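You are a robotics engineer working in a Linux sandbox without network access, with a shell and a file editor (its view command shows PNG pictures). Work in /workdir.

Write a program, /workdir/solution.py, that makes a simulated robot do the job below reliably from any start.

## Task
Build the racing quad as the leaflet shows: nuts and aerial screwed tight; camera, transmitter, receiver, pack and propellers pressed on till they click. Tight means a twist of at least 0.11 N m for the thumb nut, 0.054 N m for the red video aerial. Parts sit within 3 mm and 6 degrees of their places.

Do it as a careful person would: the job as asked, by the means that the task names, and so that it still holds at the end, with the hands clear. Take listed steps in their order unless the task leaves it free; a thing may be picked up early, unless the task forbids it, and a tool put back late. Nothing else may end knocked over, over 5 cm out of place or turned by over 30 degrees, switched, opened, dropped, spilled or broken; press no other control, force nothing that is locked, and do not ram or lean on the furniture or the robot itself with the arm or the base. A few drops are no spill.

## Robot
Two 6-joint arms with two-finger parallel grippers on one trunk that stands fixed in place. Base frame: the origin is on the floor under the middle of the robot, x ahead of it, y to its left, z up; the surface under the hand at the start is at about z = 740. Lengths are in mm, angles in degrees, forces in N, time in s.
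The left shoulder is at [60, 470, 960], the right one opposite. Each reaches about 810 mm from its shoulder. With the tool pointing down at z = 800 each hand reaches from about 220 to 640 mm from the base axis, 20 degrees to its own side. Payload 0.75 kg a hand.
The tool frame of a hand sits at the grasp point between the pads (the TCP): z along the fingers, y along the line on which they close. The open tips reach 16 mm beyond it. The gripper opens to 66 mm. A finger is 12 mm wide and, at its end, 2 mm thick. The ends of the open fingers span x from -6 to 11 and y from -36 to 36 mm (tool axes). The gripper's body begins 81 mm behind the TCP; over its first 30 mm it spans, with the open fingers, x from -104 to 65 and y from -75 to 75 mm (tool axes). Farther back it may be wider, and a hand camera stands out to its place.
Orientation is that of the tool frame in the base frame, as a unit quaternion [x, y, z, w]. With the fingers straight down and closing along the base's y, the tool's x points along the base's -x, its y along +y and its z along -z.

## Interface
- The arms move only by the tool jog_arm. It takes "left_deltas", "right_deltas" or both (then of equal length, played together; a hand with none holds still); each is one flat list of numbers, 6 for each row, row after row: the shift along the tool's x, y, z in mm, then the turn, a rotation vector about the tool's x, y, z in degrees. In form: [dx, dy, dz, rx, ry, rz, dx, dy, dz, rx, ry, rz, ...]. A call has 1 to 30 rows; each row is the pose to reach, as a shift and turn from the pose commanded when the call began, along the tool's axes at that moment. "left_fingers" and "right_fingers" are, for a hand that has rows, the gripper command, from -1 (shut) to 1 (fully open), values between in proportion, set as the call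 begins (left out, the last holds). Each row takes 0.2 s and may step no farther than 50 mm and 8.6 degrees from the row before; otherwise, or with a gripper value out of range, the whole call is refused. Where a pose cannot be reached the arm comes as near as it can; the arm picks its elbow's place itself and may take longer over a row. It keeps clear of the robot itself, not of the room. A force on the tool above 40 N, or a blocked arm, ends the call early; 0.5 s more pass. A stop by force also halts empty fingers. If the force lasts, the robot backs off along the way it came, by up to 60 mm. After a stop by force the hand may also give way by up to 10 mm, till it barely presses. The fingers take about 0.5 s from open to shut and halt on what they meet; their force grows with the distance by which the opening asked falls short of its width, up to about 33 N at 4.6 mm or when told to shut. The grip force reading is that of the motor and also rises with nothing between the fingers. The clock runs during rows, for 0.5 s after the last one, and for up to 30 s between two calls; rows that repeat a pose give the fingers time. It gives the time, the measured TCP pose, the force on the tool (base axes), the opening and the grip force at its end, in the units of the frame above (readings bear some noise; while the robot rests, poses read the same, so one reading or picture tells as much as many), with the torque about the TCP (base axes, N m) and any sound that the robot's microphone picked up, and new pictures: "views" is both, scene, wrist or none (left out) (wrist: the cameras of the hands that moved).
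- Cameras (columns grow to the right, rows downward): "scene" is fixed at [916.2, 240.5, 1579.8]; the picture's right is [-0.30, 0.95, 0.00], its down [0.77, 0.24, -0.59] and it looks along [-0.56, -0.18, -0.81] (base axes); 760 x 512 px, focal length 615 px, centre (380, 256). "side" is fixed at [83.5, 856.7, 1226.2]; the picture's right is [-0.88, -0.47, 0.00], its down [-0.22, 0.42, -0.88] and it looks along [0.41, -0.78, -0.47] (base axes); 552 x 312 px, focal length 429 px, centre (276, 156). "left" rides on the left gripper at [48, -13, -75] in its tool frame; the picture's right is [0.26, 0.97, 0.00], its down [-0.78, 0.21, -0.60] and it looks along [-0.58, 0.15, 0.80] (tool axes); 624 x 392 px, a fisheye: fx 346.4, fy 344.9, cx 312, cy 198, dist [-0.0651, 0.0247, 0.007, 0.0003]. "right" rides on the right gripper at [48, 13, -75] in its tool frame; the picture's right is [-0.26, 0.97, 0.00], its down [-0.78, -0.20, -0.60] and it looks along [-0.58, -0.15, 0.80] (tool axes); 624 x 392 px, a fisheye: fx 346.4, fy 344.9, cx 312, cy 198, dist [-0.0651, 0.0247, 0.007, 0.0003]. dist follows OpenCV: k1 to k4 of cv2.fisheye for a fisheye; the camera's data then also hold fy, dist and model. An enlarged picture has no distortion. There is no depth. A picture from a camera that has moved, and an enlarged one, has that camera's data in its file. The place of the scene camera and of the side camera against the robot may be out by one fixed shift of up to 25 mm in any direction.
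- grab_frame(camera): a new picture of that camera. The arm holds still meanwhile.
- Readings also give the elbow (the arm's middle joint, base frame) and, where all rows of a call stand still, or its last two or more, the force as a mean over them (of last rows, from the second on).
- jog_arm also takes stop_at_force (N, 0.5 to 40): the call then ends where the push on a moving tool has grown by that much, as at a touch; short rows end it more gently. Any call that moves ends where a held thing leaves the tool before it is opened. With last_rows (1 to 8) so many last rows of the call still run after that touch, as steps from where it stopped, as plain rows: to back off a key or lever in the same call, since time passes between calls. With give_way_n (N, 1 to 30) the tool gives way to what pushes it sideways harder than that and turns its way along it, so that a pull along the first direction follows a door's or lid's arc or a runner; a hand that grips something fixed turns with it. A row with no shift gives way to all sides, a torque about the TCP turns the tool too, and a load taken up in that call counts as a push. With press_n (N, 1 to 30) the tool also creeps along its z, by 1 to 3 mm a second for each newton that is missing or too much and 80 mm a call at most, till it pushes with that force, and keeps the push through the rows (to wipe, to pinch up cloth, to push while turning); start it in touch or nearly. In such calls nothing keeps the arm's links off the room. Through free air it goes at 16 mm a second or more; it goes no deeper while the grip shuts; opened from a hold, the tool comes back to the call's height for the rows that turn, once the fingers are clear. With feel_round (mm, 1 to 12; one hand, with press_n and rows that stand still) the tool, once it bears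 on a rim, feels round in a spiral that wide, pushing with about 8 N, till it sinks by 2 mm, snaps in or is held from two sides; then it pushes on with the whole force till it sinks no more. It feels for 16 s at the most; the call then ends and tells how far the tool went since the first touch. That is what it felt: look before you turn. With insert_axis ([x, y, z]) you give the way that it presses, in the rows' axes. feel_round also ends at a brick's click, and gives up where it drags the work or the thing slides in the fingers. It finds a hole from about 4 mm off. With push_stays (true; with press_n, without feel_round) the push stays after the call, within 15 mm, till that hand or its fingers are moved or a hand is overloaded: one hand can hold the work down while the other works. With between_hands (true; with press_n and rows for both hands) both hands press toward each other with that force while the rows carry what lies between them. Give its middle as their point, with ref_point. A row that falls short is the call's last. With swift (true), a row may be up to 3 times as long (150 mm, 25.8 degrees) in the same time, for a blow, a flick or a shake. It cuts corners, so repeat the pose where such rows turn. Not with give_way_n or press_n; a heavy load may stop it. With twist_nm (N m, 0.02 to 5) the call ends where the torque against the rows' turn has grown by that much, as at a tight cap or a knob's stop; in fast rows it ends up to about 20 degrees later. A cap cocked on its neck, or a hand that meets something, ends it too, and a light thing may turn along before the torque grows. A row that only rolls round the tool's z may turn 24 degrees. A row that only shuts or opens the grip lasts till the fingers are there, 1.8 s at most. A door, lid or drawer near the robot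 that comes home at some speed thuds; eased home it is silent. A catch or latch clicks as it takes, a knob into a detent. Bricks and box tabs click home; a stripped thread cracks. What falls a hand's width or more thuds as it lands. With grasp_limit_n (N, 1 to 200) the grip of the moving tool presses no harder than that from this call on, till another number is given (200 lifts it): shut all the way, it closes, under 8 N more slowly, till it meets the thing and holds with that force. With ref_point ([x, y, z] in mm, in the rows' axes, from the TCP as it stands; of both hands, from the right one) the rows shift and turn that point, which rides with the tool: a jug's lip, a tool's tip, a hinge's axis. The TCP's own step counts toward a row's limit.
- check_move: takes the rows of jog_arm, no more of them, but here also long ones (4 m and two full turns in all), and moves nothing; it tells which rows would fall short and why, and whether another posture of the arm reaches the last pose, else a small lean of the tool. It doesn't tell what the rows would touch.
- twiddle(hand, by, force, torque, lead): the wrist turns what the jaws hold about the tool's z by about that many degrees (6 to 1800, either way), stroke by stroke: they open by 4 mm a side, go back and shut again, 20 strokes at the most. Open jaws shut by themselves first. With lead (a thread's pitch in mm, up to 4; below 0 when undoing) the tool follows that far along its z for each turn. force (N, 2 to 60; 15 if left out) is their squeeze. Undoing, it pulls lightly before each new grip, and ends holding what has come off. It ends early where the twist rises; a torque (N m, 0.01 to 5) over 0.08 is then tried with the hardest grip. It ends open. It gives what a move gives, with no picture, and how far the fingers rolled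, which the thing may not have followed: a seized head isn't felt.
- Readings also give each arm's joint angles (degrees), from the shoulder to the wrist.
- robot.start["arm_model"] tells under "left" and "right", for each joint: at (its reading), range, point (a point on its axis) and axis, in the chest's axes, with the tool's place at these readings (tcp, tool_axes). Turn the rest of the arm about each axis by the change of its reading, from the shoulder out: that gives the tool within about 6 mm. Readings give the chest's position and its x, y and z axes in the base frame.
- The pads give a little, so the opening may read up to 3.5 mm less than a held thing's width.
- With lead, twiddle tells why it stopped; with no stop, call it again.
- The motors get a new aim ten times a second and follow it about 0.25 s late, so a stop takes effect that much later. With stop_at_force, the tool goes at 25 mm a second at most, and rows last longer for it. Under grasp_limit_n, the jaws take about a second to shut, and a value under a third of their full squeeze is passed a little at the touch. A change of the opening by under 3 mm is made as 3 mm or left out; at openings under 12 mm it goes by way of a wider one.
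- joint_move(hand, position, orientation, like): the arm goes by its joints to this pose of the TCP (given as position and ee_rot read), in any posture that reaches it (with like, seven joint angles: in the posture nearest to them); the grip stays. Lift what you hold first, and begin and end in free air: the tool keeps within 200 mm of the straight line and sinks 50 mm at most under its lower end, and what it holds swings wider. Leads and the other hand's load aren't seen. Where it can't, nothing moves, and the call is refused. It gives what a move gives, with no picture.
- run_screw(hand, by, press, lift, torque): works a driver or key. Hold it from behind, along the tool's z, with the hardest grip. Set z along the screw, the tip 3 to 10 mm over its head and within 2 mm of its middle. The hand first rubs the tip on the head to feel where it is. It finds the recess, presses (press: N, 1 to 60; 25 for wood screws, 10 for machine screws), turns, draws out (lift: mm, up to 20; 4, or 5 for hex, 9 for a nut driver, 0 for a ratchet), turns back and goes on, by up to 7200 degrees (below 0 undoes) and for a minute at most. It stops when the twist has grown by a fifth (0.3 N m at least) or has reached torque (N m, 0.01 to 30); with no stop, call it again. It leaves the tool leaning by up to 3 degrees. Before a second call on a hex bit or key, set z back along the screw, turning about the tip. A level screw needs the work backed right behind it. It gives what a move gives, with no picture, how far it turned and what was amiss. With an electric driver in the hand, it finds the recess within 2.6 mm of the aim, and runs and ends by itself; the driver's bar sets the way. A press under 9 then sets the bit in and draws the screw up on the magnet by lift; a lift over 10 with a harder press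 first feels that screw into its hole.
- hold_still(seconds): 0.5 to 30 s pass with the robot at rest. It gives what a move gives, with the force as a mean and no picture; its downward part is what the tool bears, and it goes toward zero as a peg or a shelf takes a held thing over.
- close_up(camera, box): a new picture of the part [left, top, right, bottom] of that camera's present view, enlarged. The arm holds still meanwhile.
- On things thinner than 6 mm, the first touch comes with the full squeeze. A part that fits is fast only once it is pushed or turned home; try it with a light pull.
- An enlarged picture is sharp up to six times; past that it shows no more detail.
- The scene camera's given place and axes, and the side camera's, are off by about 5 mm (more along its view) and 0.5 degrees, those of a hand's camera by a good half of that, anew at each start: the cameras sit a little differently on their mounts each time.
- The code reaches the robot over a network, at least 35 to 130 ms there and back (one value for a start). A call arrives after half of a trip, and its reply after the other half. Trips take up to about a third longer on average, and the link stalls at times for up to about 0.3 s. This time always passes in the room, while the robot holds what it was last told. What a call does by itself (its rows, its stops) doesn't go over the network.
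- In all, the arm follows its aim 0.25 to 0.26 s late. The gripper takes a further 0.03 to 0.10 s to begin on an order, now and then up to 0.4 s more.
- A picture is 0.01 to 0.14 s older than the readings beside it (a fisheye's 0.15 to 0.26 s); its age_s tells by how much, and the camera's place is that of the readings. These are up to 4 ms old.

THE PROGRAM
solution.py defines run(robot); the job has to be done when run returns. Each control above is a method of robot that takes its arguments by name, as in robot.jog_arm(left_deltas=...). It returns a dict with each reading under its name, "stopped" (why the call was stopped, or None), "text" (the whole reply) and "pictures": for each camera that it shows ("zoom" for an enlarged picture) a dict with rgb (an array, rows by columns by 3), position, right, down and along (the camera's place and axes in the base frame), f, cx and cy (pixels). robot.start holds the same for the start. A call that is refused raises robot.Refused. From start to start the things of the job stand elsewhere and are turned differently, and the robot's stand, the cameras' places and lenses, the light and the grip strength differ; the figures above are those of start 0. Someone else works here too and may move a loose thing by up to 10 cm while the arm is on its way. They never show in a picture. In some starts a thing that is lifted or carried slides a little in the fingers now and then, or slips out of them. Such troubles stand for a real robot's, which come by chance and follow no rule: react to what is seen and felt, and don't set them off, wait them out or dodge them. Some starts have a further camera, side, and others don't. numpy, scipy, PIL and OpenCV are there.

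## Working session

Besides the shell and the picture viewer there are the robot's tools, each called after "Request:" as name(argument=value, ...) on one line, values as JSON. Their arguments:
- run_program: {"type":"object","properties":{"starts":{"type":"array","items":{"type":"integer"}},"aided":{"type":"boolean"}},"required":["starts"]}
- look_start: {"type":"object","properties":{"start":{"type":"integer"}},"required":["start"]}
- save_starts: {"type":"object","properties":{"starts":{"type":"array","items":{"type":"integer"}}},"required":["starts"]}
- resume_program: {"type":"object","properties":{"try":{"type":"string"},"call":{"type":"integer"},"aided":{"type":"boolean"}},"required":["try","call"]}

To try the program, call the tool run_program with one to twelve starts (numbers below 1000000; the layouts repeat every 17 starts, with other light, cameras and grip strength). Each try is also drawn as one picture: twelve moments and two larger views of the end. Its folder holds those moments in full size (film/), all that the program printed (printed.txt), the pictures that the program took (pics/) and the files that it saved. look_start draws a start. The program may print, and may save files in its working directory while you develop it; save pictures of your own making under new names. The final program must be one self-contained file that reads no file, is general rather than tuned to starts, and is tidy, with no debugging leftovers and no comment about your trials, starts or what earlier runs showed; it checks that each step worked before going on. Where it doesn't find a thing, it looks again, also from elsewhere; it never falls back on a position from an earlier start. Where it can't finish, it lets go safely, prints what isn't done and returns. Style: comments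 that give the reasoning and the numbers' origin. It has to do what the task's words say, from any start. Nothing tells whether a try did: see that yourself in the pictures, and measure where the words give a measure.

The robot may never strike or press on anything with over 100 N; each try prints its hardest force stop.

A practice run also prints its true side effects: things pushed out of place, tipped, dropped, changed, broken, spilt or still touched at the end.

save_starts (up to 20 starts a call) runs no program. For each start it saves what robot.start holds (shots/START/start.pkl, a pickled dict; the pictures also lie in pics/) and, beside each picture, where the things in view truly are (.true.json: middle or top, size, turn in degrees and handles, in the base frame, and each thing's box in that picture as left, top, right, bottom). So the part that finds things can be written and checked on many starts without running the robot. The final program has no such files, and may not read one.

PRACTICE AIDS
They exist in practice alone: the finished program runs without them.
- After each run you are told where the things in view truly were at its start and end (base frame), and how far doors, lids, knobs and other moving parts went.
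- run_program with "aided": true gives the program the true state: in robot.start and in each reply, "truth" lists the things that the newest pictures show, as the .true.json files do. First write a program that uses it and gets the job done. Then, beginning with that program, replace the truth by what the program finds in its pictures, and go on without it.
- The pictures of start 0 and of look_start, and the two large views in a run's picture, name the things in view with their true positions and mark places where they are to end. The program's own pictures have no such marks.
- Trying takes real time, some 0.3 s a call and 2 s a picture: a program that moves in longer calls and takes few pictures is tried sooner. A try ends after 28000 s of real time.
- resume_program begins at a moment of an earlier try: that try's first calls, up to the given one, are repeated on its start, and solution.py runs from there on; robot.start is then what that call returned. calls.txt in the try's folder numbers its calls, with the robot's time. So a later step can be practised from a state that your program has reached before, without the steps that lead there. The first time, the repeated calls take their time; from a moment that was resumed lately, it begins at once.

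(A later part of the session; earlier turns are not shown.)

```bash
cd /workdir && cat src/g_arm.py src/m_handle.py
```

```text
# ============================================================================
# Moving an arm and looking with its camera.
# ============================================================================
OPEN = 66.0


class Arm:
    """One arm.  Paths are lists of joint readings; poses are true poses of the tool."""

    # Every joint comes to its last stop the same way round, so friction leaves it
    # short by a like amount each time.  The run-up lifts the tool some 30 mm.
    RUN_UP = np.array([-0.7, -2.5, -1.3, 1.5, 3.0, 1.5])
    STIFFNESS = np.array([330, 330, 330, 150, 150, 150])    # N m a radian, from pressing on the bench
    RUN_IN = (1, 1, 0.7, 0.5, 0.35, 0.22, 0.12, 0.06, 0.02, 0, 0)
    # A joint comes to rest off its aim: it sags by so many degrees for each N m of weight, and friction
    # holds it back, the shoulder's more with its load.  Both are fitted to the readings after free moves.
    SAG, LOADED = np.array([0, 0.17, 0.11, 0.4, 0.2, 0]), np.array([0, 0.07, 0, 0, 0, 0])
    FRICTION, SCATTER = np.array([0.16, 0.27, 0.28, 0.17, 0.18, 0.15]), np.array([0.08, 0.2, 0.3, 0.17, 0.25, 0.2])

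    def __init__(self, robot, side):
        self.robot, self.side = robot, side
        self.sign = 1 if side == "left" else -1
        start = robot.start
        self.shoulder = np.add(start["arm_model"][side]["point"][1], start["chest position"])
        self.snaps, self.pops = 0, 0    # clips heard to take, and to let go
        self.read(start)
        self.friction = self.FRICTION.copy()
        self.lose_aim()
        self.lens = {k: v for k, v in start["pictures"][side].items() if k != "rgb"}
        axes = Rotation.from_matrix(np.array([self.lens[k] for k in ("right", "down", "along")]).T)
        mount = inv(chain(self.q)[0]) @ pose(axes.as_matrix(), self.lens["position"] - self.shoulder)
        self.calibration = Calibration(self.shoulder, mount)
        self.patch, self.patched_at = np.zeros(6), EYE
        self.grey = None
        self.held, self.held_width, self.in_hand, self.weighed = None, 0.0, EYE, 0.0

    def read(self, reply):
        """The tool's pose is read more finely than the joints, so it sharpens their angles."""
        side = self.side
        q = np.delete(reply[side + "_joint angles"], 2) * np.where([1, 0, 0, 1, 0, 1], -self.sign, 1)
        read = pose(Rotation.from_quat(reply[side + "_ee_rot"]).as_matrix(),
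                    reply[side + "_position"] - self.shoulder)
        J, trust = jacobian(q), belief(0.04, 0.06)
        self.q = q + np.linalg.solve(J.T @ trust @ J + np.eye(6) / 0.03 ** 2,
                                     J.T @ trust @ gap(read, chain(q)[0]))
        self.reply, self.width = reply, reply[side + "_grip_width"]
        self.squeeze = reply[side + "_grip_force"]
        self.force = np.array(reply.get(side + "_mean force", reply[side + "_ft_force"]), float)
        # Only the last joint is nearly free of friction, so only the torque about its axis is of use.
        # It counts against a clockwise turn.
        self.twist = -float(read[:3, 2] @ reply[side + "_torque"])
        self.listen(reply)

    def listen(self, reply):
        heard = str(reply.get("heard"))
        self.snaps += heard.count("snap") + heard.count("click")
        self.pops += heard.count("pop")

    @property
    def clicks(self):
        return self.snaps - self.pops

    @property
    def holding(self):
        """The pads give, so the opening reads up to 3.5 mm less than the part is wide."""
        return -4.6 < self.width - self.held_width < 3

    # --------------------------------------------------------------- the aim
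    # Rows are steps from the pose commanded, which no reading tells.  So it is estimated, along with
    # the joints' friction, from where the arm comes to rest (a Kalman filter).
    def lose_aim(self):
        """At the start and after a stop, it is only known that the arm hangs below its aim."""
        self.way = np.zeros(6)
        self.aim = self.q - self.lag_at(self.q)
        self.unsure = np.diag(np.r_[np.radians([0.4] * 3), [2] * 3, [0.1] * 6] ** 2)

    def lag_at(self, q):
        """How far the joints rest from their aims, having come the way that they last moved."""
        load = weights_on(q)
        return self.SAG * load - self.way * (self.friction + self.LOADED * np.abs(load))

    def learn(self, roughness):
        """Mend the aim by the reading after a move through free air; a wild reading counts for less."""
        slopes = np.c_[np.linalg.inv(jacobian(self.aim, 300 * X)), -np.diag(self.way)]
        self.unsure[:6, :6] += np.diag(np.r_[np.radians([0.015] * 3), [0.15] * 3] ** 2)
        miss = self.q - self.aim - self.lag_at(self.q)
        spread, noise = slopes @ self.unsure @ slopes.T, np.diag((roughness * self.SCATTER) ** 2)
        noise *= max(miss @ np.linalg.solve(spread + noise, miss) / 9, 1)
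        gain = self.unsure @ slopes.T @ np.linalg.inv(spread + noise)
        self.aim = self.aim + slopes[:, :6] @ gain[:6] @ miss
        self.friction += gain[6:] @ miss
        self.unsure -= gain @ slopes @ self.unsure

    # ------------------------------------------------------------ true poses
    @property
    def mount(self):
        return self.calibration.mount

    def _patch(self, T):
        """The newest fix mends the calibration, the less the farther from where it was made."""
        way = gap(T, self.patched_at)
        share = np.exp(-(norm(way[3:]) / 150) ** 2 - (norm(way[:3]) / 0.6) ** 2)
        centre = self.patched_at[:3, 3]
        return shift(share * self.patch[3:]) @ about(centre, exp_rot(share * self.patch[:3]))

    def tool_at(self, q):
        T = self.calibration.tool(q)
        return self._patch(T) @ T

    @property
    def tool(self):
        return self.tool_at(self.q)

    def joints(self, T, near=None):
        """The readings for a pose, or for an array of poses near one."""
        return self.calibration.joints(inv(self._patch(T if near is None else near)) @ T)

    def truly(self, camera):
        """Take this as where the camera truly is now."""
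        self.patched_at = self.calibration.tool(self.q)
        self.patch = gap(camera @ inv(self.mount), self.patched_at)

    # ---------------------------------------------------------------- moving
    def send(self, aims, **options):
        """Play these joint aims as rows.  False if the robot stopped on the way."""
        if not np.isfinite(aims).all():
            return False
        rows, last = [], self.aim
        for aim in aims:
            step = gap(*chain(np.array([aim, last]))[0])
            count = int(max(norm(step[3:]) / 44, np.degrees(norm(step[:3])) / 7.5, np.abs(aim - last).max() / 12)) + 1
            rows += [last + (aim - last) * (k + 1) / count for k in range(count)]
            last = aim
        for part in np.array_split(np.array(rows), -(-len(rows) // 30)):
            steps = inv(chain(self.aim)[0]) @ chain(part)[0]
            deltas = np.c_[steps[:, :3, 3], np.degrees(log_rot(steps[:, :3, :3]))]
            self.read(self.robot.jog_arm(**{self.side + "_deltas": deltas.ravel().tolist()}, **options))
            self.aim = part[-1]
            if self.reply["stopped"]:
                self.lose_aim()
                return False
        return True

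    def follow(self, path, pace=38.0, rest=2, **options):
        """Go along a path at up to 'pace' mm a row, easing in and out; what is out of reach is left off.

        Where a joint turns round, its aim first jumps across the band in which it sticks.
        """
        path = np.array([self.q, *(q for q in path if leeway(q) > -3)])
        if len(path) == 1:
            return False
        steps = np.diff(path, axis=0)
        middles = np.einsum("nij,nj->ni", jacobian(path[:-1] + steps / 2), steps)
        lengths = np.maximum(np.linalg.norm(middles[:, 3:], axis=1),
                             np.maximum(300 * np.linalg.norm(middles[:, :3], axis=1), 3 * np.abs(steps).max(1)))
        marks = np.r_[0, np.cumsum(lengths + 1e-6)]
        aims, gone, speed, last = [], 0.0, 0.0, self.q
        lag = self.q - self.aim
        while gone < marks[-1]:
            speed = min(pace, 1.6 * speed + 0.2 * pace, 0.55 * (marks[-1] - gone) + 0.8)
            gone = min(gone + speed, marks[-1])
            q = np.array([np.interp(gone, marks, column) for column in path.T])
            ahead = np.array([np.interp(gone + 4, marks, column) for column in path.T]) - last
            moving = np.abs(ahead) > 0.12
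            turned = moving & (np.sign(ahead) != self.way)
            self.way = np.where(moving, np.sign(ahead), self.way)
            lag = np.where(turned | moving & (gone > 25), self.lag_at(q), lag)
            aims.append(q - lag)
            last = q
        went = self.send(aims + aims[-1:] * rest, **options)
        if went and marks[-1] > 60:
            self.learn(2)
        return went

    def line(self, T):
        """The path that takes the tool straight to a pose."""
        here = self.tool
        step = gap(T, here)
        count = int(max(norm(step[3:]) / 12, np.degrees(norm(step[:3])) / 5)) + 1
        return [self.joints(between(here, T, (k + 1) / count)) for k in range(count)]

    def run_up(self, q, point):
        """A step of all the joints, each well beyond its friction, that lifts a point of the tool straight up."""
        J = jacobian(q, apply(chain(q)[0], point))[3:5]
        free, tries = [0, 3, 4], []
        for signs in itertools.product((1, -1), repeat=3):
            step = self.RUN_UP.copy()
            step[free] *= signs
            A = J[:, free] * np.abs(step[free])
            change = -A.T @ np.linalg.solve(A @ A.T + 0.3 * np.eye(2), J @ step)
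            step[free] += change * np.abs(step[free])
            small = np.maximum(0.7 - np.abs(step / self.RUN_UP), 0).sum()
            tries.append((0.3 * norm(change) + norm(J @ step) + 8 * small - 0.1 * sum(signs), step))
        return min(tries, key=lambda one: one[0])[1]

    def above(self, T, point):
        """The joint angles from which the run to this pose begins."""
        goal = self.joints(T)
        return goal + self.run_up(goal, point) if leeway(goal) > 0 else goal

    def settle(self, T, point, within=0.5, tries=6):
        """Bring a point of the tool to its place, with run-ups till it is near enough.

        Its height scatters by 1.4 mm, so one that twice ends 3 mm high has met something.
        """
        goal = self.joints(T)
        if leeway(goal) < 0:
            return False
        step, high = self.run_up(goal, point), 0
        for k in range(tries + 1):
            if (self.q - goal)[1] > 0.6 * step[1] and not self.follow([goal + step], 16, 0):
                return False
            self.way = -np.sign(step)
            if not self.send([goal - self.lag_at(goal) + share * step for share in self.RUN_IN]):
                return False
            miss = apply(self.tool, point) - apply(T, point)
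            high = high + 1 if miss[2] > 3 else 0
            if not high:
                self.learn(1)
            if high > 1 or not high and (k + 1 >= tries or norm(miss[:2]) < within * (1 + 0.2 * k) and miss[2] > -2):
                break
        return not high

    def creep(self, step, pace=2.0, **options):
        """Shift the aim without regard to where the arm is, so that no joint is kicked."""
        here, count = self.tool, int(norm(step) / pace) + 2
        start = self.joints(here)
        return self.send([self.aim + self.joints(shift(step * min(k + 1, count) / count) @ here) - start
                          for k in range(count + 1)], **options)

    def flex(self, force, point, q=None):
        """How far the aims must lead the joints for a point of the tool to push with this force."""
        q = self.q if q is None else q
        torques = np.degrees(jacobian(q, apply(chain(q)[0], point))[3:].T @ force) / 1000
        return np.degrees(torques / self.STIFFNESS)

    def swing(self, path, point, push=0.0, mend=0.0):
        """Go evenly along a path, a row for each pose, pushing down on the way; 'mend' is added by and by.

        A joint that is held by friction alone slowly creeps, so one that is to stand still is eased.
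        """
        if not push:
            self.way = self.way * (np.ptp(path, axis=0) > 0.3)
        aims = []
        for k, (last, q) in enumerate(zip(path, path[1:])):
            self.way = np.where(np.abs(q - last) > 0.05, np.sign(q - last), self.way)
            slack = q - self.lag_at(q) + mend * (k + 1) / (len(path) - 1)
            aims.append(slack + self.flex(-push * Z, point, q))
        return self.send(aims + [slack])

    def rise(self, height, way=Z):
        """Go straight up, or another way, gently at first."""
        return self.follow(self.line(shift(height * way) @ self.tool), 12)

    def fingers(self, width, **options):
        command = float(np.clip(2 * width / OPEN - 1, -1, 1))
        return self.send([self.aim] * 3, **{self.side + "_fingers": command}, **options)

    def let_go(self, opening, **options):
        """Open till the fingers bear on nothing: wider if they still pinch, less wide if they are hemmed in."""
        for _ in range(3):
            self.fingers(opening, **options)
            if self.squeeze < 2:
                break
            opening = self.width + (4 if self.width > opening else -2)

    # --------------------------------------------------------------- looking
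    def zoom(self, target=None, radius=60.0):
        """An enlarged picture of a ball round the target, or of the whole middle of the view."""
        camera, lens = self.tool @ self.mount, self.lens
        size, centre, half = np.array([624, 392]), np.array([312, 196]), 196
        if target is not None:
            local = apply(inv(camera), target)
            off = np.arctan2(norm(local[:2]), local[2])
            centre = (lens["cx"], lens["cy"]) + lens["f"] * off * (1 + lens["dist"][0] * off ** 2) * unit(local[:2])
            half = int(np.clip(lens["f"] * np.arctan2(radius, norm(local)), 55, 196))
        corner = np.clip(centre - half, 0, size - 2 * half).astype(int)
        box = np.r_[corner, corner + 2 * half].tolist()
        reply = self.robot.close_up(camera=self.side, box=box)
        self.listen(reply)
        picture = Picture(reply["pictures"]["zoom"], camera, self.grey)
        self.grey = picture.grey
        picture.q, picture.width = self.q, self.width
        picture.blockers = [(FINGERS[side], inv(self.mount) @ shift(0, side * self.width / 2, 0), 1.0) for side in (-1, 1)]
        return picture


# ============================================================================
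# Taking parts up, setting them down and putting them on their seats.
# ============================================================================
class Seat:
    """Where a part goes on its host, and how it is fixed there: 'lay', 'click' or 'screw'.

    The host is the part on another seat.  The part first meets its pins or guides 'entry' mm above its
    place, and merely laid on them it 'rests' so high.  'keys' are the points of its foot that have to meet them,
    and farther off than its 'play' it has missed them.
    """

    def __init__(self, kind, under, at, way, entry, rests=0.0, keys=((0, 0, 0),), play=3.0):
        self.name, self.kind, self.under, self.at = kind.name, kind, under, at
        self.way, self.entry, self.rests, self.keys = way, entry, rests, np.array(keys, float)
        self.play, self.part, self.done = play, None, False
        self.left = None                # on a thread, the degrees still to turn

    @property
    def host(self):
        return self.under.part

    @property
    def place(self):
        """Where the part will be, even if its host is not there yet."""
        return (self.host.T if self.host else self.under.place) @ self.at

    def goals(self):
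        """Every pose in which the part is right; one that is free to turn comes in steps of 20 degrees."""
        turns = 18 if self.kind in (PURPLE, GREEN, NUT, AERIAL) else self.kind.turns
        ways = pose(spin(2, np.arange(turns) * 360 / turns))
        if self.kind is NUT:
            ways = np.concatenate([ways, ways @ NUT.likes[1]])
        return self.place @ ways

    def nearest(self, T):
        return min(self.goals(), key=lambda goal: turn_of(inv(goal) @ T))

    def misses(self, T, goal):
        """How far each key is from its place, in the host's axes; a round part's turn does not count."""
        return (apply(T, self.keys) - apply(goal, self.keys)) @ self.host.T[:3, :3]

    def holds(self, T):
        """Whether a part in this pose is on its pins or in its guides, with a margin to the task's 3 mm and 6 degrees."""
        goal = self.nearest(T)
        misses = self.misses(T, goal)
        misses[:, 2] -= np.clip(misses[:, 2], 0, self.rests)
        # Nothing but its thread can keep a nut or the aerial upright so near its place.
        misses[:, :2] /= 2 if self.way == "screw" else 1
        return np.abs(misses).max() < 1.8 and angle(T[:3, 2], goal[:3, 2]) < (4 if self.way == "lay" else 8)


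class Hands(Lookout):
    """The skills of the hands."""

    def weigh(self, arm, picture, doubt=1.0):
        """Measure how the held part sits in the hand.  False if the picture does not show it there."""
        thing, tool = arm.held, picture.camera @ inv(arm.mount)
        others = nearby(thing.shape, tool @ arm.in_hand, self.bench.others(thing))

        def fitted(in_hand, scale):
            T = tool @ in_hand
            # The pads fix it across the fingers; along them it may slide, and it may turn between them.
            covariance = np.linalg.inv(belief(np.array([1, 2, 1]) * scale, np.array([0.8, 0.3, 0.8]) * scale, tool[:3, :3]))
            prior = np.linalg.inv(widened(covariance, apply(T, thing.shape.centre) - apply(tool, PAD)))
            return fit(thing.shape, T, [picture], prior, min(2.5 * scale, 6), others, 900)

        found = fitted(arm.in_hand, doubt)
        if found.quality < max(0.5, arm.weighed - 0.2):
            # It may have swung round between the pads, or slid along them; but that has to explain much more.
            swings = [about(PAD, rot(Y, turn)) for turn in range(-48, 49, 8)]
            slides = [shift(x, 0, z) for x in (-6, 0, 6) for z in (-5, 0, 5)]
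            start, least, length = arm.in_hand, found.quality + 0.12, 0.6 * found.length
            for moves in (swings, slides, swings[4:9]):
                best = max((fitted(move @ start, 2.5) for move in moves), key=lambda one: one.quality * (one.length > length))
                start = inv(tool) @ best.T
                if best.quality > least and best.length > length:
                    found, least = best, best.quality
                if found.quality > 0.65:
                    break
        arm.weighed = found.quality
        if found.quality > 0.3:
            arm.in_hand = inv(tool) @ found.T
        note(what='weigh', q=found.quality, n=picture.n, T=found.T, kind=thing.kind.name, in_hand=arm.in_hand)
        return found.quality > 0.3

    def snap_held(self, arm, seat=None, doubt=1.0, free=True):
        """A picture of the held part, and of its seat if it is near."""
        T, shape = arm.tool @ arm.in_hand, arm.held.shape
        middle = apply(T, shape.centre if seat is None else (shape.centre + seat.keys[0]) / 2)
        picture = self.snap(arm, middle, max(shape.radius + 15, 60), seat and seat.host, free)
        return arm.holding and self.weigh(arm, picture, doubt)

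    def release(self, arm):
        """Open, no wider than there is room, and go straight up; a finger that is under the part is drawn out."""
        thing, tool = arm.held, arm.tool
        thing.T = tool @ arm.in_hand
        arm.let_go(self.bench.relief(thing).opening(tool, max(arm.held_width, arm.width), 1.5))
        arm.held = None
        arm.rise(40, Z if abs(tool[2, 1]) < 0.3 else -tool[:3, 2])

    def pick(self, thing, plan):
        """Take a part up.  False if it has moved, or the fingers did not get it."""
        arm, grips = plan.arm, thing.kind.grips
        width, grip = grips.widths[plan.grip], grips.tools[plan.grip]
        tool = plan.start @ grip
        # More room is needed round a part that lies askew, and by fingers that slope but come straight down.
        depth = apply(thing.T, thing.shape.vertices)[:, 2].max() - apply(tool, PAD)[2] + 4
        more = 0.6 * turn_of(inv(thing.T) @ plan.start) + 2 * depth * abs(tool[2, 1])
        opening = self.bench.relief(thing).opening(tool, width + more, 3)
        if not self.travel(arm, arm.above(tool, PAD), opening):
            return False
        seen = self.snap(arm, thing.centre, max(thing.shape.radius + 15, 60), thing).host
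        note(what='hover', q=seen.quality, off=gap(seen.T, thing.T))
        if seen.quality < 0.3:
            return False
        if not arm.settle(tool, PAD, 1.0, 3):
            thing.failed.append(grip)
            arm.rise(40)
            return False
        high = apply(arm.tool, PAD)[2] - apply(tool, PAD)[2]
        if high > 1.2:
            arm.creep(-high * Z)
        arm.held, arm.held_width, arm.weighed = thing, width, 0.0
        arm.in_hand = inv(arm.tool) @ plan.start
        arm.in_hand[1, 3] = inv(grip)[1, 3]
        arm.fingers(0)
        note(what='grip', width=arm.width, expected=width, high=apply(arm.tool, PAD)[2] - apply(tool, PAD)[2])
        if 3 <= arm.width - width < 8:
            # A part that lies askew may come into line only once it is off the ground.
            arm.rise(12)
            if not arm.holding:
                arm.rise(-12)
        if not arm.holding:
            thing.failed.append(grip)
            arm.let_go(opening)
            arm.held = None
            arm.rise(40)
            return False
        self.bench.vacate(thing)
        arm.rise(35)
        self.snap_held(arm, doubt=2)
        return True

    def set_down(self, arm, tool):
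        """Stand the held part on the mat, with the tool turned and placed about like this."""
        thing = arm.held
        floor = self.bench.floor(thing.kind, tool @ arm.in_hand)
        for last in (False, True):
            T = shift(0, 0, floor + 0.2 - apply(tool @ arm.in_hand, thing.shape.vertices)[:, 2].min()) @ tool
            T = shift(0, 0, max(0.3 - self.bench.relief(thing).finger_room(T[None], np.array([arm.width]))[0][0], 0)) @ T
            if last:
                arm.settle(T, PAD, 1.2, 1)
            elif not self.travel(arm, arm.above(T, PAD)) or not self.snap_held(arm):
                return False
        self.release(arm)
        thing.T = thing.kind.settled(thing.T, floor)
        return True

    def aim(self, arm, seat, hover, careful):
        """Bring the held part just over its pins; if careful, checking by pictures till it is right to half a mm."""
        for k in range(4):
            if not arm.settle(hover @ inv(arm.in_hand), apply(arm.in_hand, seat.keys[0]), *((0.5, 6) if careful else (0.8, 2))):
                return False
            if not careful:
                break
            if not self.snap_held(arm, seat, 0.6):
                return False
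            misses = seat.misses(arm.tool @ arm.in_hand, hover)
            note(what='aim', misses=misses, tries=k)
            if np.linalg.norm(misses[:, :2], axis=1).max() < 0.6 + 0.15 * k:
                break
        return True

    def height(self, arm, seat, goal):
        """How far the held part's highest key is above its place."""
        return seat.misses(arm.tool @ arm.in_hand, goal)[:, 2].max()

    def fits(self, arm, goal):
        """Whether the hand can bring the part there, as it now sits between the fingers."""
        tool = goal[None] @ inv(arm.in_hand)
        room = self.bench.relief(arm.held).finger_room(tool, np.array([arm.held_width]))[0][0]
        return leeway(arm.joints(tool[0])) > 1 and room > -1

    def engage(self, arm, seat, goal):
        """Get the held part onto its pins.  After a miss it tries again, a little to one side."""
        up, key = seat.host.T[:3, 2], apply(arm.in_hand, seat.keys[0])
        low = max(seat.entry - 6, seat.rests)
        enough, hover = 0.55 * seat.entry + 0.45 * low, shift((seat.entry + 3) * up) @ goal
        if not (self.fits(arm, goal) and self.travel(arm, arm.above(hover @ inv(arm.in_hand), key))
                and self.snap_held(arm, seat)):
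            return False
        for attempt in range(12):
            offset = rot(Z, 137 * attempt) @ X * 0.33 * np.sqrt(max(attempt - 1, 0))
            if not self.aim(arm, seat, shift(offset) @ hover, attempt % 4 == 0):
                return False
            clicks = arm.clicks
            for _ in range(2):
                arm.creep(-up * (self.height(arm, seat, goal) - low + 1.5 * (low == seat.rests)))
                # On top of the pins it would push with 8 N or so; with less, the joints may merely have stuck.
                if self.height(arm, seat, goal) < enough - 0.5 or arm.force[2] > 5:
                    break
            if not self.snap_held(arm, seat, 1.5, False):
                return False
            misses = seat.misses(arm.tool @ arm.in_hand, goal)
            note(what='engage', misses=misses, force=arm.force)
            if misses[:, 2].max() < enough and norm(misses[0, :2]) < seat.play or arm.clicks != clicks:
                return True
            arm.rise(12)
        return False

    def press(self, arm, point):
        """Push straight down at a point of the tool, harder and harder, till something clicks.

        Push fits need up to 30 N.  The joints' friction takes a few more, and so does a part that sinks.
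        """
        rest, last, clicks = arm.aim.copy(), 0.0, arm.clicks
        for force in (8, 15, 21, 27, 32, 37, 42):
            arm.send([rest + arm.flex(-f * Z, point) for f in (*np.linspace(last, force, 5)[1:], force, force)])
            last = force
            note(what='press', force=force, read=arm.force, heard=arm.reply.get('heard'), at=apply(arm.tool, point))
            if arm.clicks > clicks or arm.reply["stopped"] or arm.force[2] > 32:
                break
        if not arm.reply["stopped"]:
            arm.send([rest + arm.flex(-f * Z, point) for f in np.linspace(last, 0, 4)[1:]])

    def mount(self, arm, seat, goal):
        """Put the held part on its seat and let go.  False if it is still in the hand, or was lost."""
        clicks = arm.clicks
        for _ in range(2):
            if not self.engage(arm, seat, goal):
                return False
            if seat.way == "click" and arm.clicks <= clicks:
                self.press(arm, PAD)
            if seat.way != "click" or arm.clicks > clicks or not arm.holding:
                break
            # It may have caught on a guide; then it is lifted off and put on anew.
            if self.snap_held(arm, seat, 1.5, False) and self.height(arm, seat, goal) < 2.5:
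                break
        for push in (0.5, 2, 4) if seat.way == "lay" else ():
            arm.creep(-seat.host.T[:3, 2] * (self.height(arm, seat, goal) + push), 2.5)
            self.snap_held(arm, seat, 1.5, False)
            note(what='down', misses=seat.misses(arm.tool @ arm.in_hand, goal), force=arm.force)
            if self.height(arm, seat, goal) < 1.2:
                break
        self.release(arm)
        return True

    def sight(self, seat):
        """Measure a seat's host afresh: the base plate has play in its jig, and each part on its pins."""
        host = seat.host
        pictures = self.look(apply(host.T, seat.at[:3, 3]), 75, 2, 170)
        others = nearby(host.shape, host.T, self.bench.others(host))
        found = fit(host.shape, host.T, pictures, belief((0.7, 0.7, 2), 1), 3, others, 900)
        if found.quality < 0.5:
            wider = fit(host.shape, host.T, pictures, belief((2, 2, 5), 4), 9, others, 900)
            found = wider if wider.quality > found.quality + 0.08 else found
        note(what='sight', q=found.quality, off=gap(found.T, host.T))
        if found.quality > 0.4:
            self.bench.move(host, found.T)
        return found.quality > 0.4

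    def check(self, thing, seat):
        """Look at a part that was put on its seat.  True if it sits there."""
        host, radius = seat.host, max(thing.shape.radius + 20, 70)
        goal = seat.nearest(thing.T)
        pictures = self.look(thing.centre, radius, 2, max(165, 2.2 * radius), host=host)
        others = nearby(thing.shape, goal, self.bench.others(thing))
        starts = (goal, thing.T) + (shift(0, 0, seat.rests) @ goal,) * (seat.way == "screw")
        found = max((fit(thing.shape, T, pictures, belief(3, 2), 3, others, 900) for T in starts),
                    key=lambda one: one.quality)
        note(what='check', q=found.quality, misses=seat.misses(found.T, goal), turn=turn_of(inv(goal) @ found.T), tilt=angle(found.T[:3, 2], goal[:3, 2]))
        on_host = inv(host.T) @ found.T
        seen = [picture.host.T for picture in pictures if picture.host.edges > 0.45]
        if seen:
            self.bench.move(host, between(seen[0], seen[-1], 0.5))
        thing.T = host.T @ on_host
        return found.quality > 0.35 and seat.holds(thing.T)
```

```bash
cd /workdir && cat src/n_build.py src/i_kit.py src/c_models.py
```

```text
# ============================================================================
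# The leaflet's steps.
# ============================================================================
def corners(x, y):
    return [(0, 0, 0)] + [(sx * x, sy * y, 0) for sx, sy in SIGNS]


class Builder(Fixer):
    """Takes the steps in their order, and gets each part to its seat by whatever legs it needs."""

    def __init__(self, robot):
        super().__init__(robot)
        self.to_do = []
        # A refused call, or a sum that fails for want of edges or of reach, need not end the build.
        self.mishaps = (robot.Refused, ValueError, IndexError, cv2.error)

    def seats(self):
        """The seats in the leaflet's order; a host is mounted before the parts that go on it."""
        base = Seat(BASE, None, EYE, "lay", 0)
        base.part = self.bench.base
        arms = [Seat(MOTOR_ARM, base, pose(rot(Z, heading((sx, sy))), (sx * STACK, sy * STACK, 0)), "lay", 27,
                     keys=[(0, 0, 0), (18.5, 0, 0)]) for sx, sy in SIGNS]
        top = Seat(TOP, base, shift(0, 0, POST_TOP), "lay", 12, keys=corners(POST_X, POST_Y))
        video = Seat(TRANSMITTER, base, shift(TAIL_SEAT, 0, 0), "click", 7, 1, corners(11, 12))
        return [
            *arms,
            Seat(CONTROLLER, base, shift(0, 0, 5), "lay", 22, keys=corners(STACK, STACK)),
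            Seat(FLIGHT, base, shift(0, 0, 14), "lay", 13, keys=corners(STACK, STACK)),
            video,
            Seat(CAMERA, base, shift(NOSE_SEAT, 0, 0), "click", 6, 1, corners(9.5, 9.5)),
            top,
            *(Seat(NUT, top, shift(sx * POST_X, sy * POST_Y, 3), "screw", 9, 4.5) for sx, sy in SIGNS),
            Seat(RECEIVER, top, shift(-50, 0, 3), "click", 5, 1.5, corners(4, 4)),
            Seat(PACK, top, shift(4, 0, 3), "click", 9, 6.8, corners(24, 17), 1.0),
            Seat(AERIAL, video, shift(SOCKET, 0, 20), "screw", 7, 2.8),
            *(Seat(PURPLE if sx == sy else GREEN, arm, shift(MOTOR, 0, 22.1), "click", 8.1, 2)
              for (sx, sy), arm in zip(SIGNS, arms))]

    def drop_off(self, arm):
        """Get rid of a part that cannot go where it was meant to, or note that it has slipped out."""
        thing = arm.held
        if arm.holding:
            arm.rise(20)
            thing.T = arm.tool @ arm.in_hand
            spots = free_spots(self.bench, thing, self.arms, False)
            tools = spots @ inv(arm.in_hand)
            costs = awkwardness(arm, tools) + np.linalg.norm(tools[:, :3, 3] - arm.tool[:3, 3], axis=1) / 200 \
                + self.bench.relief(thing).crowding(shift(0, 0, 3) @ tools, np.full(len(tools), arm.held_width), 1)
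            if np.isfinite(costs).any() and self.set_down(arm, tools[costs.argmin()]):
                return
        thing.T = arm.tool @ arm.in_hand
        self.bench.lose(thing)
        arm.held = None
        arm.fingers(OPEN)
        arm.rise(30)

    def locate(self, thing):
        """Make sure where a loose part is, searching for it if need be."""
        for _ in range(3):
            if thing.T is None and not self.search(thing):
                return False
            if self.inspect(thing):
                return True
        return False

    def make_room(self, thing, seat, depth):
        """With no way for a part, move the neighbour without which there would be one."""
        places = [thing.centre] + ([apply(seat.host.T, seat.at[:3, 3])] if seat else [])
        others = sorted((other for other in self.bench.loose() if other is not thing),
                        key=lambda other: min(norm(other.centre - place) for place in places) - other.shape.radius)
        blockers = [other for other in others[:4] if plan(self.bench, self.arms, thing, seat, [other])]
        return depth < 2 and any(self.bring(other, depth=depth + 1) for other in blockers or others[:1 - depth])

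    def carry(self, thing, seat, leg):
        """One leg of a part's way.  True if it has arrived, False if it is part of the way, None after a mishap."""
        note(what='leg', kind=thing.kind.name, seat=bool(seat), side=leg.arm.side, cost=leg.cost, direct=leg.direct)
        if not self.pick(thing, leg):
            return None
        arm, grip = leg.arm, thing.kind.grips.tools[leg.grip]
        if seat and leg.direct:
            seat.left = None
        if self.mount(arm, seat, leg.goal) if seat and leg.direct else self.set_down(arm, leg.goal @ grip):
            return leg.direct
        if arm.holding:
            thing.failed.append(grip)
        self.drop_off(arm)
        return None

    def confirm(self, thing, seat, clicked):
        """Make sure that a part is on its seat, screwing it down if it is of that kind."""
        if seat.way == "screw":
            seat.left = THREADS[thing.kind].degrees if seat.left is None else seat.left
            return self.fasten(thing, seat)
        seat.done = clicked or self.check(thing, seat)
        return seat.done

    def bring(self, thing, seat=None, anew=False, depth=0):
        """Take a part to a seat, or with no seat to a place aside; if 'anew', even one that is on its seat."""
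        troubles, unseen, stuck = 0, 0, 0
        for k in range(24):
            if troubles > 9 or unseen > 2 or stuck > 2:
                break
            try:
                if seat:
                    self.uncover(thing, unseen)
                    if troubles or seat.host.kind is not BASE and not k:
                        self.sight(seat)
                if not self.locate(thing):
                    unseen += 1
                    continue
                # A part that slipped out over its seat may have fallen into place.
                clicks, arrived = self.clicks, seat and not anew and seat.holds(thing.T)
                if not arrived:
                    leg = plan(self.bench, self.arms, thing, seat) or tumble(self.bench, self.arms, thing)
                    if not leg:
                        note(what='noplan', kind=thing.kind.name)
                        stuck += 1 if self.make_room(thing, seat, depth) else 2
                        continue
                    arrived, anew = self.carry(thing, seat, leg), False
                if arrived and (not seat or self.confirm(thing, seat, seat.way == "click" and self.clicks > clicks)):
                    if seat:
                        thing.seat, seat.part = seat, thing
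                    return True
                anew = bool(arrived) and seat.way == "screw" and seat.left is None
                troubles += arrived is not False
            except self.mishaps as error:
                print("A move with the", thing.kind.name, "failed:", repr(error))
                note(what='error', trace=__import__('traceback').format_exc())
                troubles += 3
                self.free_hands()
        return False

    def free_hands(self):
        for arm in self.arms:
            if arm.held:
                self.drop_off(arm)

    def clear_site(self):
        """Move the loose parts that lie where a motor arm is to go, or that the growing quad would shut in."""
        bench = self.bench
        quad = [bench.base] + [Thing(seat.kind, seat.place) for seat in self.to_do]
        bench.site = bench.footprint(quad[1:5]).maps[16] > 0
        for thing in bench.loose():
            turn = max(k for k, part in enumerate(quad) if part.kind is thing.kind)
            if thing.T is not None:
                now, then = (first_grips(self.arms, thing, Relief(bench.heights(quad[:k])))[1].min() for k in (1, turn))
                if then > now + RELAY or bench.site.take(Relief.cells(apply(thing.T, thing.shape.edge_points))).any():
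                    self.bring(thing)

    def uncover(self, thing, sought):
        """Move what lies on a part.  One that is nowhere to be seen may be under the top plate."""
        bench = self.bench
        for other in sorted(bench.loose(), key=lambda other: -other.shape.radius):
            if other is thing or other.kind not in (TOP, PACK, MOTOR_ARM, CONTROLLER, FLIGHT):
                continue
            if thing.T is None:
                covers = other.kind is TOP and (sought or thing.fresh and other.T[2, 2] < 0.9995)
            else:
                over = Relief(bench.heights([other])).maps[2]
                points = apply(thing.T, thing.shape.face_points)
                covers = (over.take(Relief.cells(points)) > points[:, 2].max()).mean() > 0.12
            if covers:
                place = other.T
                if self.bring(other) and thing.T is None:
                    thing.last = place
                return

    def choose(self, seat):
        """Of the loose parts of the seat's kind, the one that is easiest to bring."""
        parts = [thing for thing in self.bench.things if thing.kind is seat.kind and not thing.seat]
        seen = [thing for thing in parts if thing.T is not None]
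        if len(seen) < 2:
            return (seen or parts)[0]
        legs = [plan(self.bench, self.arms, thing, seat) for thing in seen]
        return seen[int(np.argmin([leg.cost if leg else np.inf for leg in legs]))]

    def fill(self, seat):
        """Do one seat.  False if its part is not on it, so that nothing more can be built on."""
        thing, pops = self.choose(seat), self.pops
        self.due = self.clicks + (seat.way == "click")
        for attempt in range(3):
            thing.seat = None
            if not self.bring(thing, seat, attempt > 0):
                return False
            if self.latch(seat, self.pops > pops):
                return True
            # A part that stays high under the fingertips' push is taken off and put on anew.
            if seat.way != "click" or self.check(thing, seat) and seat.misses(thing.T, seat.nearest(thing.T))[0, 2] < 0.8:
                break
        seat.done = False
        return True

    def build(self):
        if self.begin():
            self.to_do = self.seats()
            self.clear_site()
            all(self.fill(seat) for seat in self.to_do)

    def leave(self):
        """Set down what is held, and take the hands away."""
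        self.free_hands()
        for arm in self.arms:
            self.park(arm)


def run(robot):
    builder = Builder(robot)
    for step in (builder.build, builder.leave):
        try:
            step()
        except builder.mishaps as error:
            print("Broken off:", repr(error))
    undone = [seat.name for seat in builder.to_do if not seat.done] if builder.to_do else ["everything"]
    print("Not done: " + ", ".join(undone) if undone else "The quad is built.")
# ============================================================================
# The parts, and where each may be gripped.
# ============================================================================
FINGERS = {side: finger(side) for side in (-1, 1)}
PAD = np.array([2.5, 0, 12.0])          # the middle of what touches: 4 mm behind the tips, in the tool's frame


class Grips:
    """All the ways to hold a shape: poses of the tool in the shape's frame, widths and costs.

    A row names the middle between two faces, their axis, their distance and a cost.
    The axis None stands for every diameter of something that is round about z.
    Each grip comes once more 2 mm shallower, for where the tips would meet the ground.
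    """

    STEP = 10

    def __init__(self, shape, rows):
        tools, extras = [], []
        for (centre, axis, width, cost), shallow in itertools.product(rows, (0, 1)):
            for y in spin(2, np.arange(10 * shallow, 360, 20)) @ Y if axis is None else (axis, -axis):
                z = np.array([rot(y, a) @ (X if y[2] else Z) for a in range(5 * shallow, 360, self.STEP)])
                R = np.stack([np.cross(y, z), np.tile(y, (len(z), 1)), z], -1)
                tools.append(pose(R, centre - R @ (PAD + 2 * shallow * Z)))
                extras += [(width, cost + 0.6 * shallow)] * len(z)
        self.tools, (self.widths, self.costs) = np.concatenate(tools), np.array(extras, float).T
        points = np.r_[shape.face_points[:250], shape.vertices]
        self.costs[self._pinched(apply(inv(self.tools), points), self.widths[:, None])] = np.inf

    @staticmethod
    def _pinched(points, widths):
        """Whether the fingers would close on something other than the faces, or the body meet the part."""
        x, y, z = np.moveaxis(points, -1, 0)
        cuts = np.array(FINGER_CUTS[::-1]).T
        x0, x1, y0 = (np.interp(z, cuts[0], column) for column in cuts[1:4])
        return ((z < 17) & (x > x0 - 1) & (x < x1 + 1) & (np.abs(y) - widths / 2 > y0 + 1.2) | (z < -55)).any(1)

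    def rolled(self, steps):
        """For each grip, the index of the one that comes in so many steps farther round its axis."""
        count, index = 360 // self.STEP, np.arange(len(self.tools))
        return index - index % count + (index + steps) % count


BASE = Kind("base plate", base_plate(), "red", (0, 0, -3))
MOTOR_ARM = Kind("motor arm", motor_arm(), "red", (80, 0, 9), grips=[
    ((36, 0, 3), Y, 13.1, 0), ((62, 0, 3), Y, 13.1, 0.2), ((72, 0, 3), Y, 13.1, 0.4),
    ((MOTOR, 0, 16), None, 24.1, 1.5), ((62, 0, 3), Z, 6.5, 2)])
CONTROLLER = Kind("speed controller", speed_controller(), "green", (2, 0, 4.5), grips=[
    ((0, 0, 6), Y, 42, 0), ((6, 0, 5.5), X, 54, 1.5)])
FLIGHT = Kind("flight controller", flight_controller(), "blue", (0, 0, 4.5), grips=[
    ((0, 0, 6), Y, 42.2, 0), ((0, 0, 5.5), X, 42, 1.5)])
CAMERA = Kind("camera", nose_camera(), "red", (-1, 0, 12), grips=[
    ((0, 0, 18), Y, 19, 0), ((0, 0, 12), Y, 19, 0.1), ((-4.45, 0, 15), X, 27.9, 0.6), ((0, 0, 12), Z, 24, 0.3)])
TRANSMITTER = Kind("transmitter", transmitter(), "gold", (0.5, 0, 8), grips=[
    ((0, 0, 11), Y, 24, 0), ((0, 0, 11), X, 22.2, 0), ((0, 0, 8), Y, 24, 0.1), ((0, 0, 8), X, 22.2, 0.1),
    ((SOCKET, 0, 23.5), None, 5.8, 2.5)])
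TOP = Kind("top plate", top_plate(), "orange", (0, 0, 2), grips=[
    ((4, 0, 9.5), Y, 41.2, 0), ((0, 0, 2), Y, 56.2, 1), ((-12, 0, 9.5), Y, 41.2, 0.5), ((20, 0, 9.5), Y, 41.2, 0.5)])
NUT = Kind("thumb nut", thumb_nut(), "gold", (0, 0, 5.525), 0, True, grips=[((0, 0, 6.8), None, 13.8, 0)], least=0.57)
PACK = Kind("pack", race_pack(), "yellow", (0.5, 0, 13), grips=[
    ((0, 0, 18), Y, 34, 0), ((-16, 0, 18), Y, 34, 1), ((16, 0, 18), Y, 34, 1), ((0, 0, 13), Y, 34, 0.3),
    ((0, 0, 13), Z, 26, 0.3)])
RECEIVER = Kind("receiver", receiver(), "cream", (0, 0, 6), 4, grips=[((0, 0, 8), X, 22, 0), ((0, 0, 8), Y, 22, 0)])
AERIAL = Kind("aerial", aerial(), "red", (0, 0, 36), 0, grips=[((0, 0, 63), None, 18, 0)])
# Its head hides its foot from a camera that looks along it, within 16 degrees.
AERIAL.grips.costs += 8 * (AERIAL.grips.tools[:, 2, :3] @ unit((48, 0, -75) - PAD) > np.cos(np.radians(16)))
PURPLE, GREEN = (Kind(colour + " propeller", propeller(colour, pitch), colour, (0, 0, 4.45), 2, True,
                      grips=[((0, 0, 6.3), X, 12.8, 0)]) for colour, pitch in (("purple", -21), ("green", 21)))
KIT = [TOP, PACK, AERIAL, FLIGHT, CONTROLLER, CAMERA, TRANSMITTER, RECEIVER] + 2 * [PURPLE, GREEN] \
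    + 4 * [MOTOR_ARM, NUT]


# ============================================================================
# The kit, measured from close pictures against the mat's 20 mm grid.  Each part
# is drawn as it sits in the finished quad: x to the tail, z up, z = 0 its foot.
# ============================================================================
UNDER = pose(rot(X, 180))
STACK, PEG = 15.25, 28.35               # the tall and the short pins, on the diagonals
POST_X, POST_Y, POST_TOP = 54.2, 21.0, 29.0
NOSE_SEAT, TAIL_SEAT = -67.3, 72.3
MOTOR, SOCKET = 95.0, 4.5               # the motor along its arm, the socket on the transmitter


def pin(radius, low, high, x=0.0, y=0.0):
    """A steel pin with a chamfered tip."""
    return [rod("steel", radius, low, high - 2.2, x, y),
            rod("steel", radius, high - 2.2, high, x, y, top=radius - 1)]


def base_plate():
    """The base plate in its wooden jig; z = 0 is the plate's top."""
    items = [Solid("carbon", rect(-82.5, 88.5, -27.1, 27.1, 5), -3, 0),
             Solid("carbon", rect(-35.2, 35.2, -35.2, 35.2, 5), -3, 0), Mark("any", disc(6.9), 0)]
    for s in (-1, 1):
        items += [Mark("any", rect(s * 36.2, s * 48.2, -6.9, 6.9, 3), 0),
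                  Solid("wood", rect(-10, 10, s * 35.7, s * 43.7), -9, 0)]
    items += [Solid("wood", rect(x, x + 8, -12, 12), -9, 0) for x in (-91, 89)]
    for sx, sy in SIGNS:
        items += pin(1.85, 0, 27, sx * STACK, sy * STACK) + pin(1.85, 0, 9, sx * PEG, sy * PEG)
        x, y = sx * POST_X, sy * POST_Y
        items += [rod("red", 3, 0, POST_TOP, x, y)] + pin(2, POST_TOP, 41, x, y)
        for middle, a, b, high in ((NOSE_SEAT, 10, 10, 6), (TAIL_SEAT, 11.35, 12.35, 7)):
            x, y = middle + sx * a, sy * b
            items += [Solid("orange", rect(x, x + sx * 2.4, y - sy * 4.4, y + sy * 2.4), 0, high),
                      Solid("orange", rect(x - sx * 4.4, x + sx * 2.4, y, y + sy * 2.4), 0, high)]
    return Shape(items, 1.5)


def motor_arm():
    """x runs from the inner hole to the motor; the foot under the motor reaches the mat."""
    return Shape([
        Solid("white", rect(-7.5, MOTOR, -6.55, 6.55, 2), 0, 5, side="pale"),
        rod("white", 14, 0, 5, MOTOR, side="pale"),
        Solid("black", rect(28.7, 84, -1.7, 1.7), 5, 6.5),
        Solid("black", rect(44.8, 54.6, -6.8, 6.8), -0.3, 6.6),
        rod("orange", 7, -9, 0, MOTOR, top=9), rod("black", 11, 5, 8, MOTOR),
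        rod("steel", 12.05, 8, 17.4, MOTOR), rod("red", 12.05, 17.4, 22.1, MOTOR), *pin(1.5, 22.1, 30.2, MOTOR)
    ] + [Mark("black", disc(2.15, hole), z, at) for hole in (0, 18.5) for z, at in ((5, EYE), (0, UNDER))])


def grommets():
    return [item for sx, sy in SIGNS for item in (
        rod("black", 3.95, 0, 9, sx * STACK, sy * STACK), Mark("black", disc(2.15, sx * STACK, sy * STACK), 9))]


def speed_controller():
    return Shape(grommets() + [
        Solid("green", rect(-21, 21, -21, 21, 3), 3.6, 5.1), Solid("pale", rect(-8.7, 8.7, -21, 21), 5.1, 8.5),
        Solid("yellow", rect(19, 33, -8, 8), 0.7, 8.5, bevel=0.6)])


def flight_controller():
    arrow = [(-18.5, 0), (-12, -6), (-12, -2.2), (-5.5, -2.2), (-5.5, 2.2), (-12, 2.2), (-12, 6)]
    return Shape(grommets() + [
        Solid("blue", rect(-21, 21, -21, 21, 3), 3.6, 5.1), Solid("black", rect(-2, 10, -6, 6), 5.1, 6),
        Mark("white", arrow, 5.1)
    ] + [Solid("white", rect(-8, 8, s * 15, s * 21.1), 0.5, 8.6, side="pale") for s in (-1, 1)])


def nose_camera():
    return Shape([Solid("red", rect(-9.5, 9.5, -9.5, 9.5), 0, 24, bevel=1.1),
                  rod("black", 6.6, 9.5, 18.4, at=pose(rot(Y, -90), (0, 0, 15)), bevel=0.5)], 0.8)


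def transmitter():
    return Shape([
        Solid("steel", rect(-11.1, 11.1, -12, 12), 0, 13.9, bevel=0.5),
        Solid("gold", disc(4.3, SOCKET, 0, 6), 13.9, 17.8), rod("gold", 2.9, 17.8, 25.4, SOCKET),
        rod("gold", 2.9, 25.4, 27, SOCKET, top=1.9)
    ] + [Solid("steel", rect(-10, -3.4, y - 0.7, y + 0.7), 13.9, 16.5, faint=True)
         for y in (-10.3, -6.5, -2.2, 2.2, 6.5, 10.3)], 0.8)


def top_plate():
    return Shape([
        Solid("white", rect(-63.2, 62.2, -28.1, 28.1, 5), 0, 3, side="pale"),
        Solid("orange", rect(-54, -46, -4, 4), 3, 8, bevel=0.6), Mark("any", rect(44.2, 56, -7.9, 7.9, 3), 3)
    ] + [Solid("orange", rect(x, x + 2.5, -9.2, 9.2), 3, 9, bevel=0.6) for x in (-34.2, 39.7)]
        + [Solid("orange", rect(-20, 28, s * 17.6, s * 20.6), 3, 11.9, bevel=0.6) for s in (-1, 1)]
        + [Mark("any", disc(2.25, sx * POST_X, sy * POST_Y), z, at) for sx, sy in SIGNS
           for z, at in ((3, EYE), (0, UNDER))], 1.5)


def thumb_nut():
    """Its flat ends mirror the lamps, so they may have any colour, and its flutes the pale mat."""
    return Shape([rod("any", 6.9, 0, 11.05, side="brass"), Mark("any", disc(2.25), 11.05),
                  Mark("any", disc(2.25), 0, UNDER)], 0.6)


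def race_pack():
    return Shape([
        Solid("yellow", rect(-35, 35, -17, 17), 0, 26, bevel=2.2),
        Solid("black", rect(35, 45, -6.9, 6.9), 14, 22, bevel=0.6)
    ] + [Mark("black", rect(s * 21, s * 26.8, -15, 15), 26) for s in (-1, 1)], 1.3)


def receiver():
    return Shape([Solid("white", rect(-11, 11, -11, 11), 0, 9, bevel=1, side="pale"),
                  Solid("cream", rect(-10, 10, -10, 10), 9, 13, bevel=0.4, side="pale"),
                  Mark("pale", disc(6), 13)], 0.8)


def aerial():
    return Shape([rod("gold", 5.9, 0, 12.7), rod("gold", 5.9, 12.7, 14.2, top=4.8),
                  rod("black", 2.3, 14.2, 55), rod("red", 9, 55, 71), rod("red", 9, 71, 74.1, top=6)], 1)


def propeller(colour, pitch):
    """The blades lie along y; each is near enough a flat leaf, pitched about its length."""
    leaf = np.array([(3.2, 6), (6.6, 21), (6.8, 31), (4.6, 43.5), (1.2, 51.3)])
    leaf = np.r_[leaf, leaf[::-1] * (-1, 1)]
    blades = [Solid(colour, leaf, -0.2, 0.2, at=pose(rot(Z, a) @ rot(Y, pitch), (0, 0, 4.5))) for a in (0, 180)]
    return Shape([rod(colour, 6.4, 0, 8.9), Mark("black", disc(1.7), 8.9)] + blades, 1)


# The hand, measured by the other hand's camera.  Cuts through the finger on the
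# tool's +y side, its tip in the plane y = 0: z, then the ranges of x and of y.
FINGER_CUTS = [(16, -2.3, 7.3, -0.3, 1.05), (-22, -17.9, 14.6, 4, 18), (-32, -22.5, 18, 5, 22),
               (-44, -28, 27, 6.5, 25), (-70, -26, 24, 7, 25)]
# The rail, the small camera, the motor, the housing behind it and the wrist: ranges of x, y and z.
BODY_BOXES = [(-24, 32, -77, 77, -98, -68), (30, 68, -27, 27, -90, -64), (-42, 28, -28, 28, -132, -90),
              (-108, -40, -28, 28, -138, -88), (-38, 38, -38, 38, -225, -130)]


def finger(side, opening=0.0):
    def cut(row):
        return rect(row[1], row[2], side * (row[3] + opening / 2), side * (row[4] + opening / 2))

    return Shape([Solid("black", cut(b), b[0], a[0], cut(a)) for a, b in zip(FINGER_CUTS, FINGER_CUTS[1:])], 1)
```

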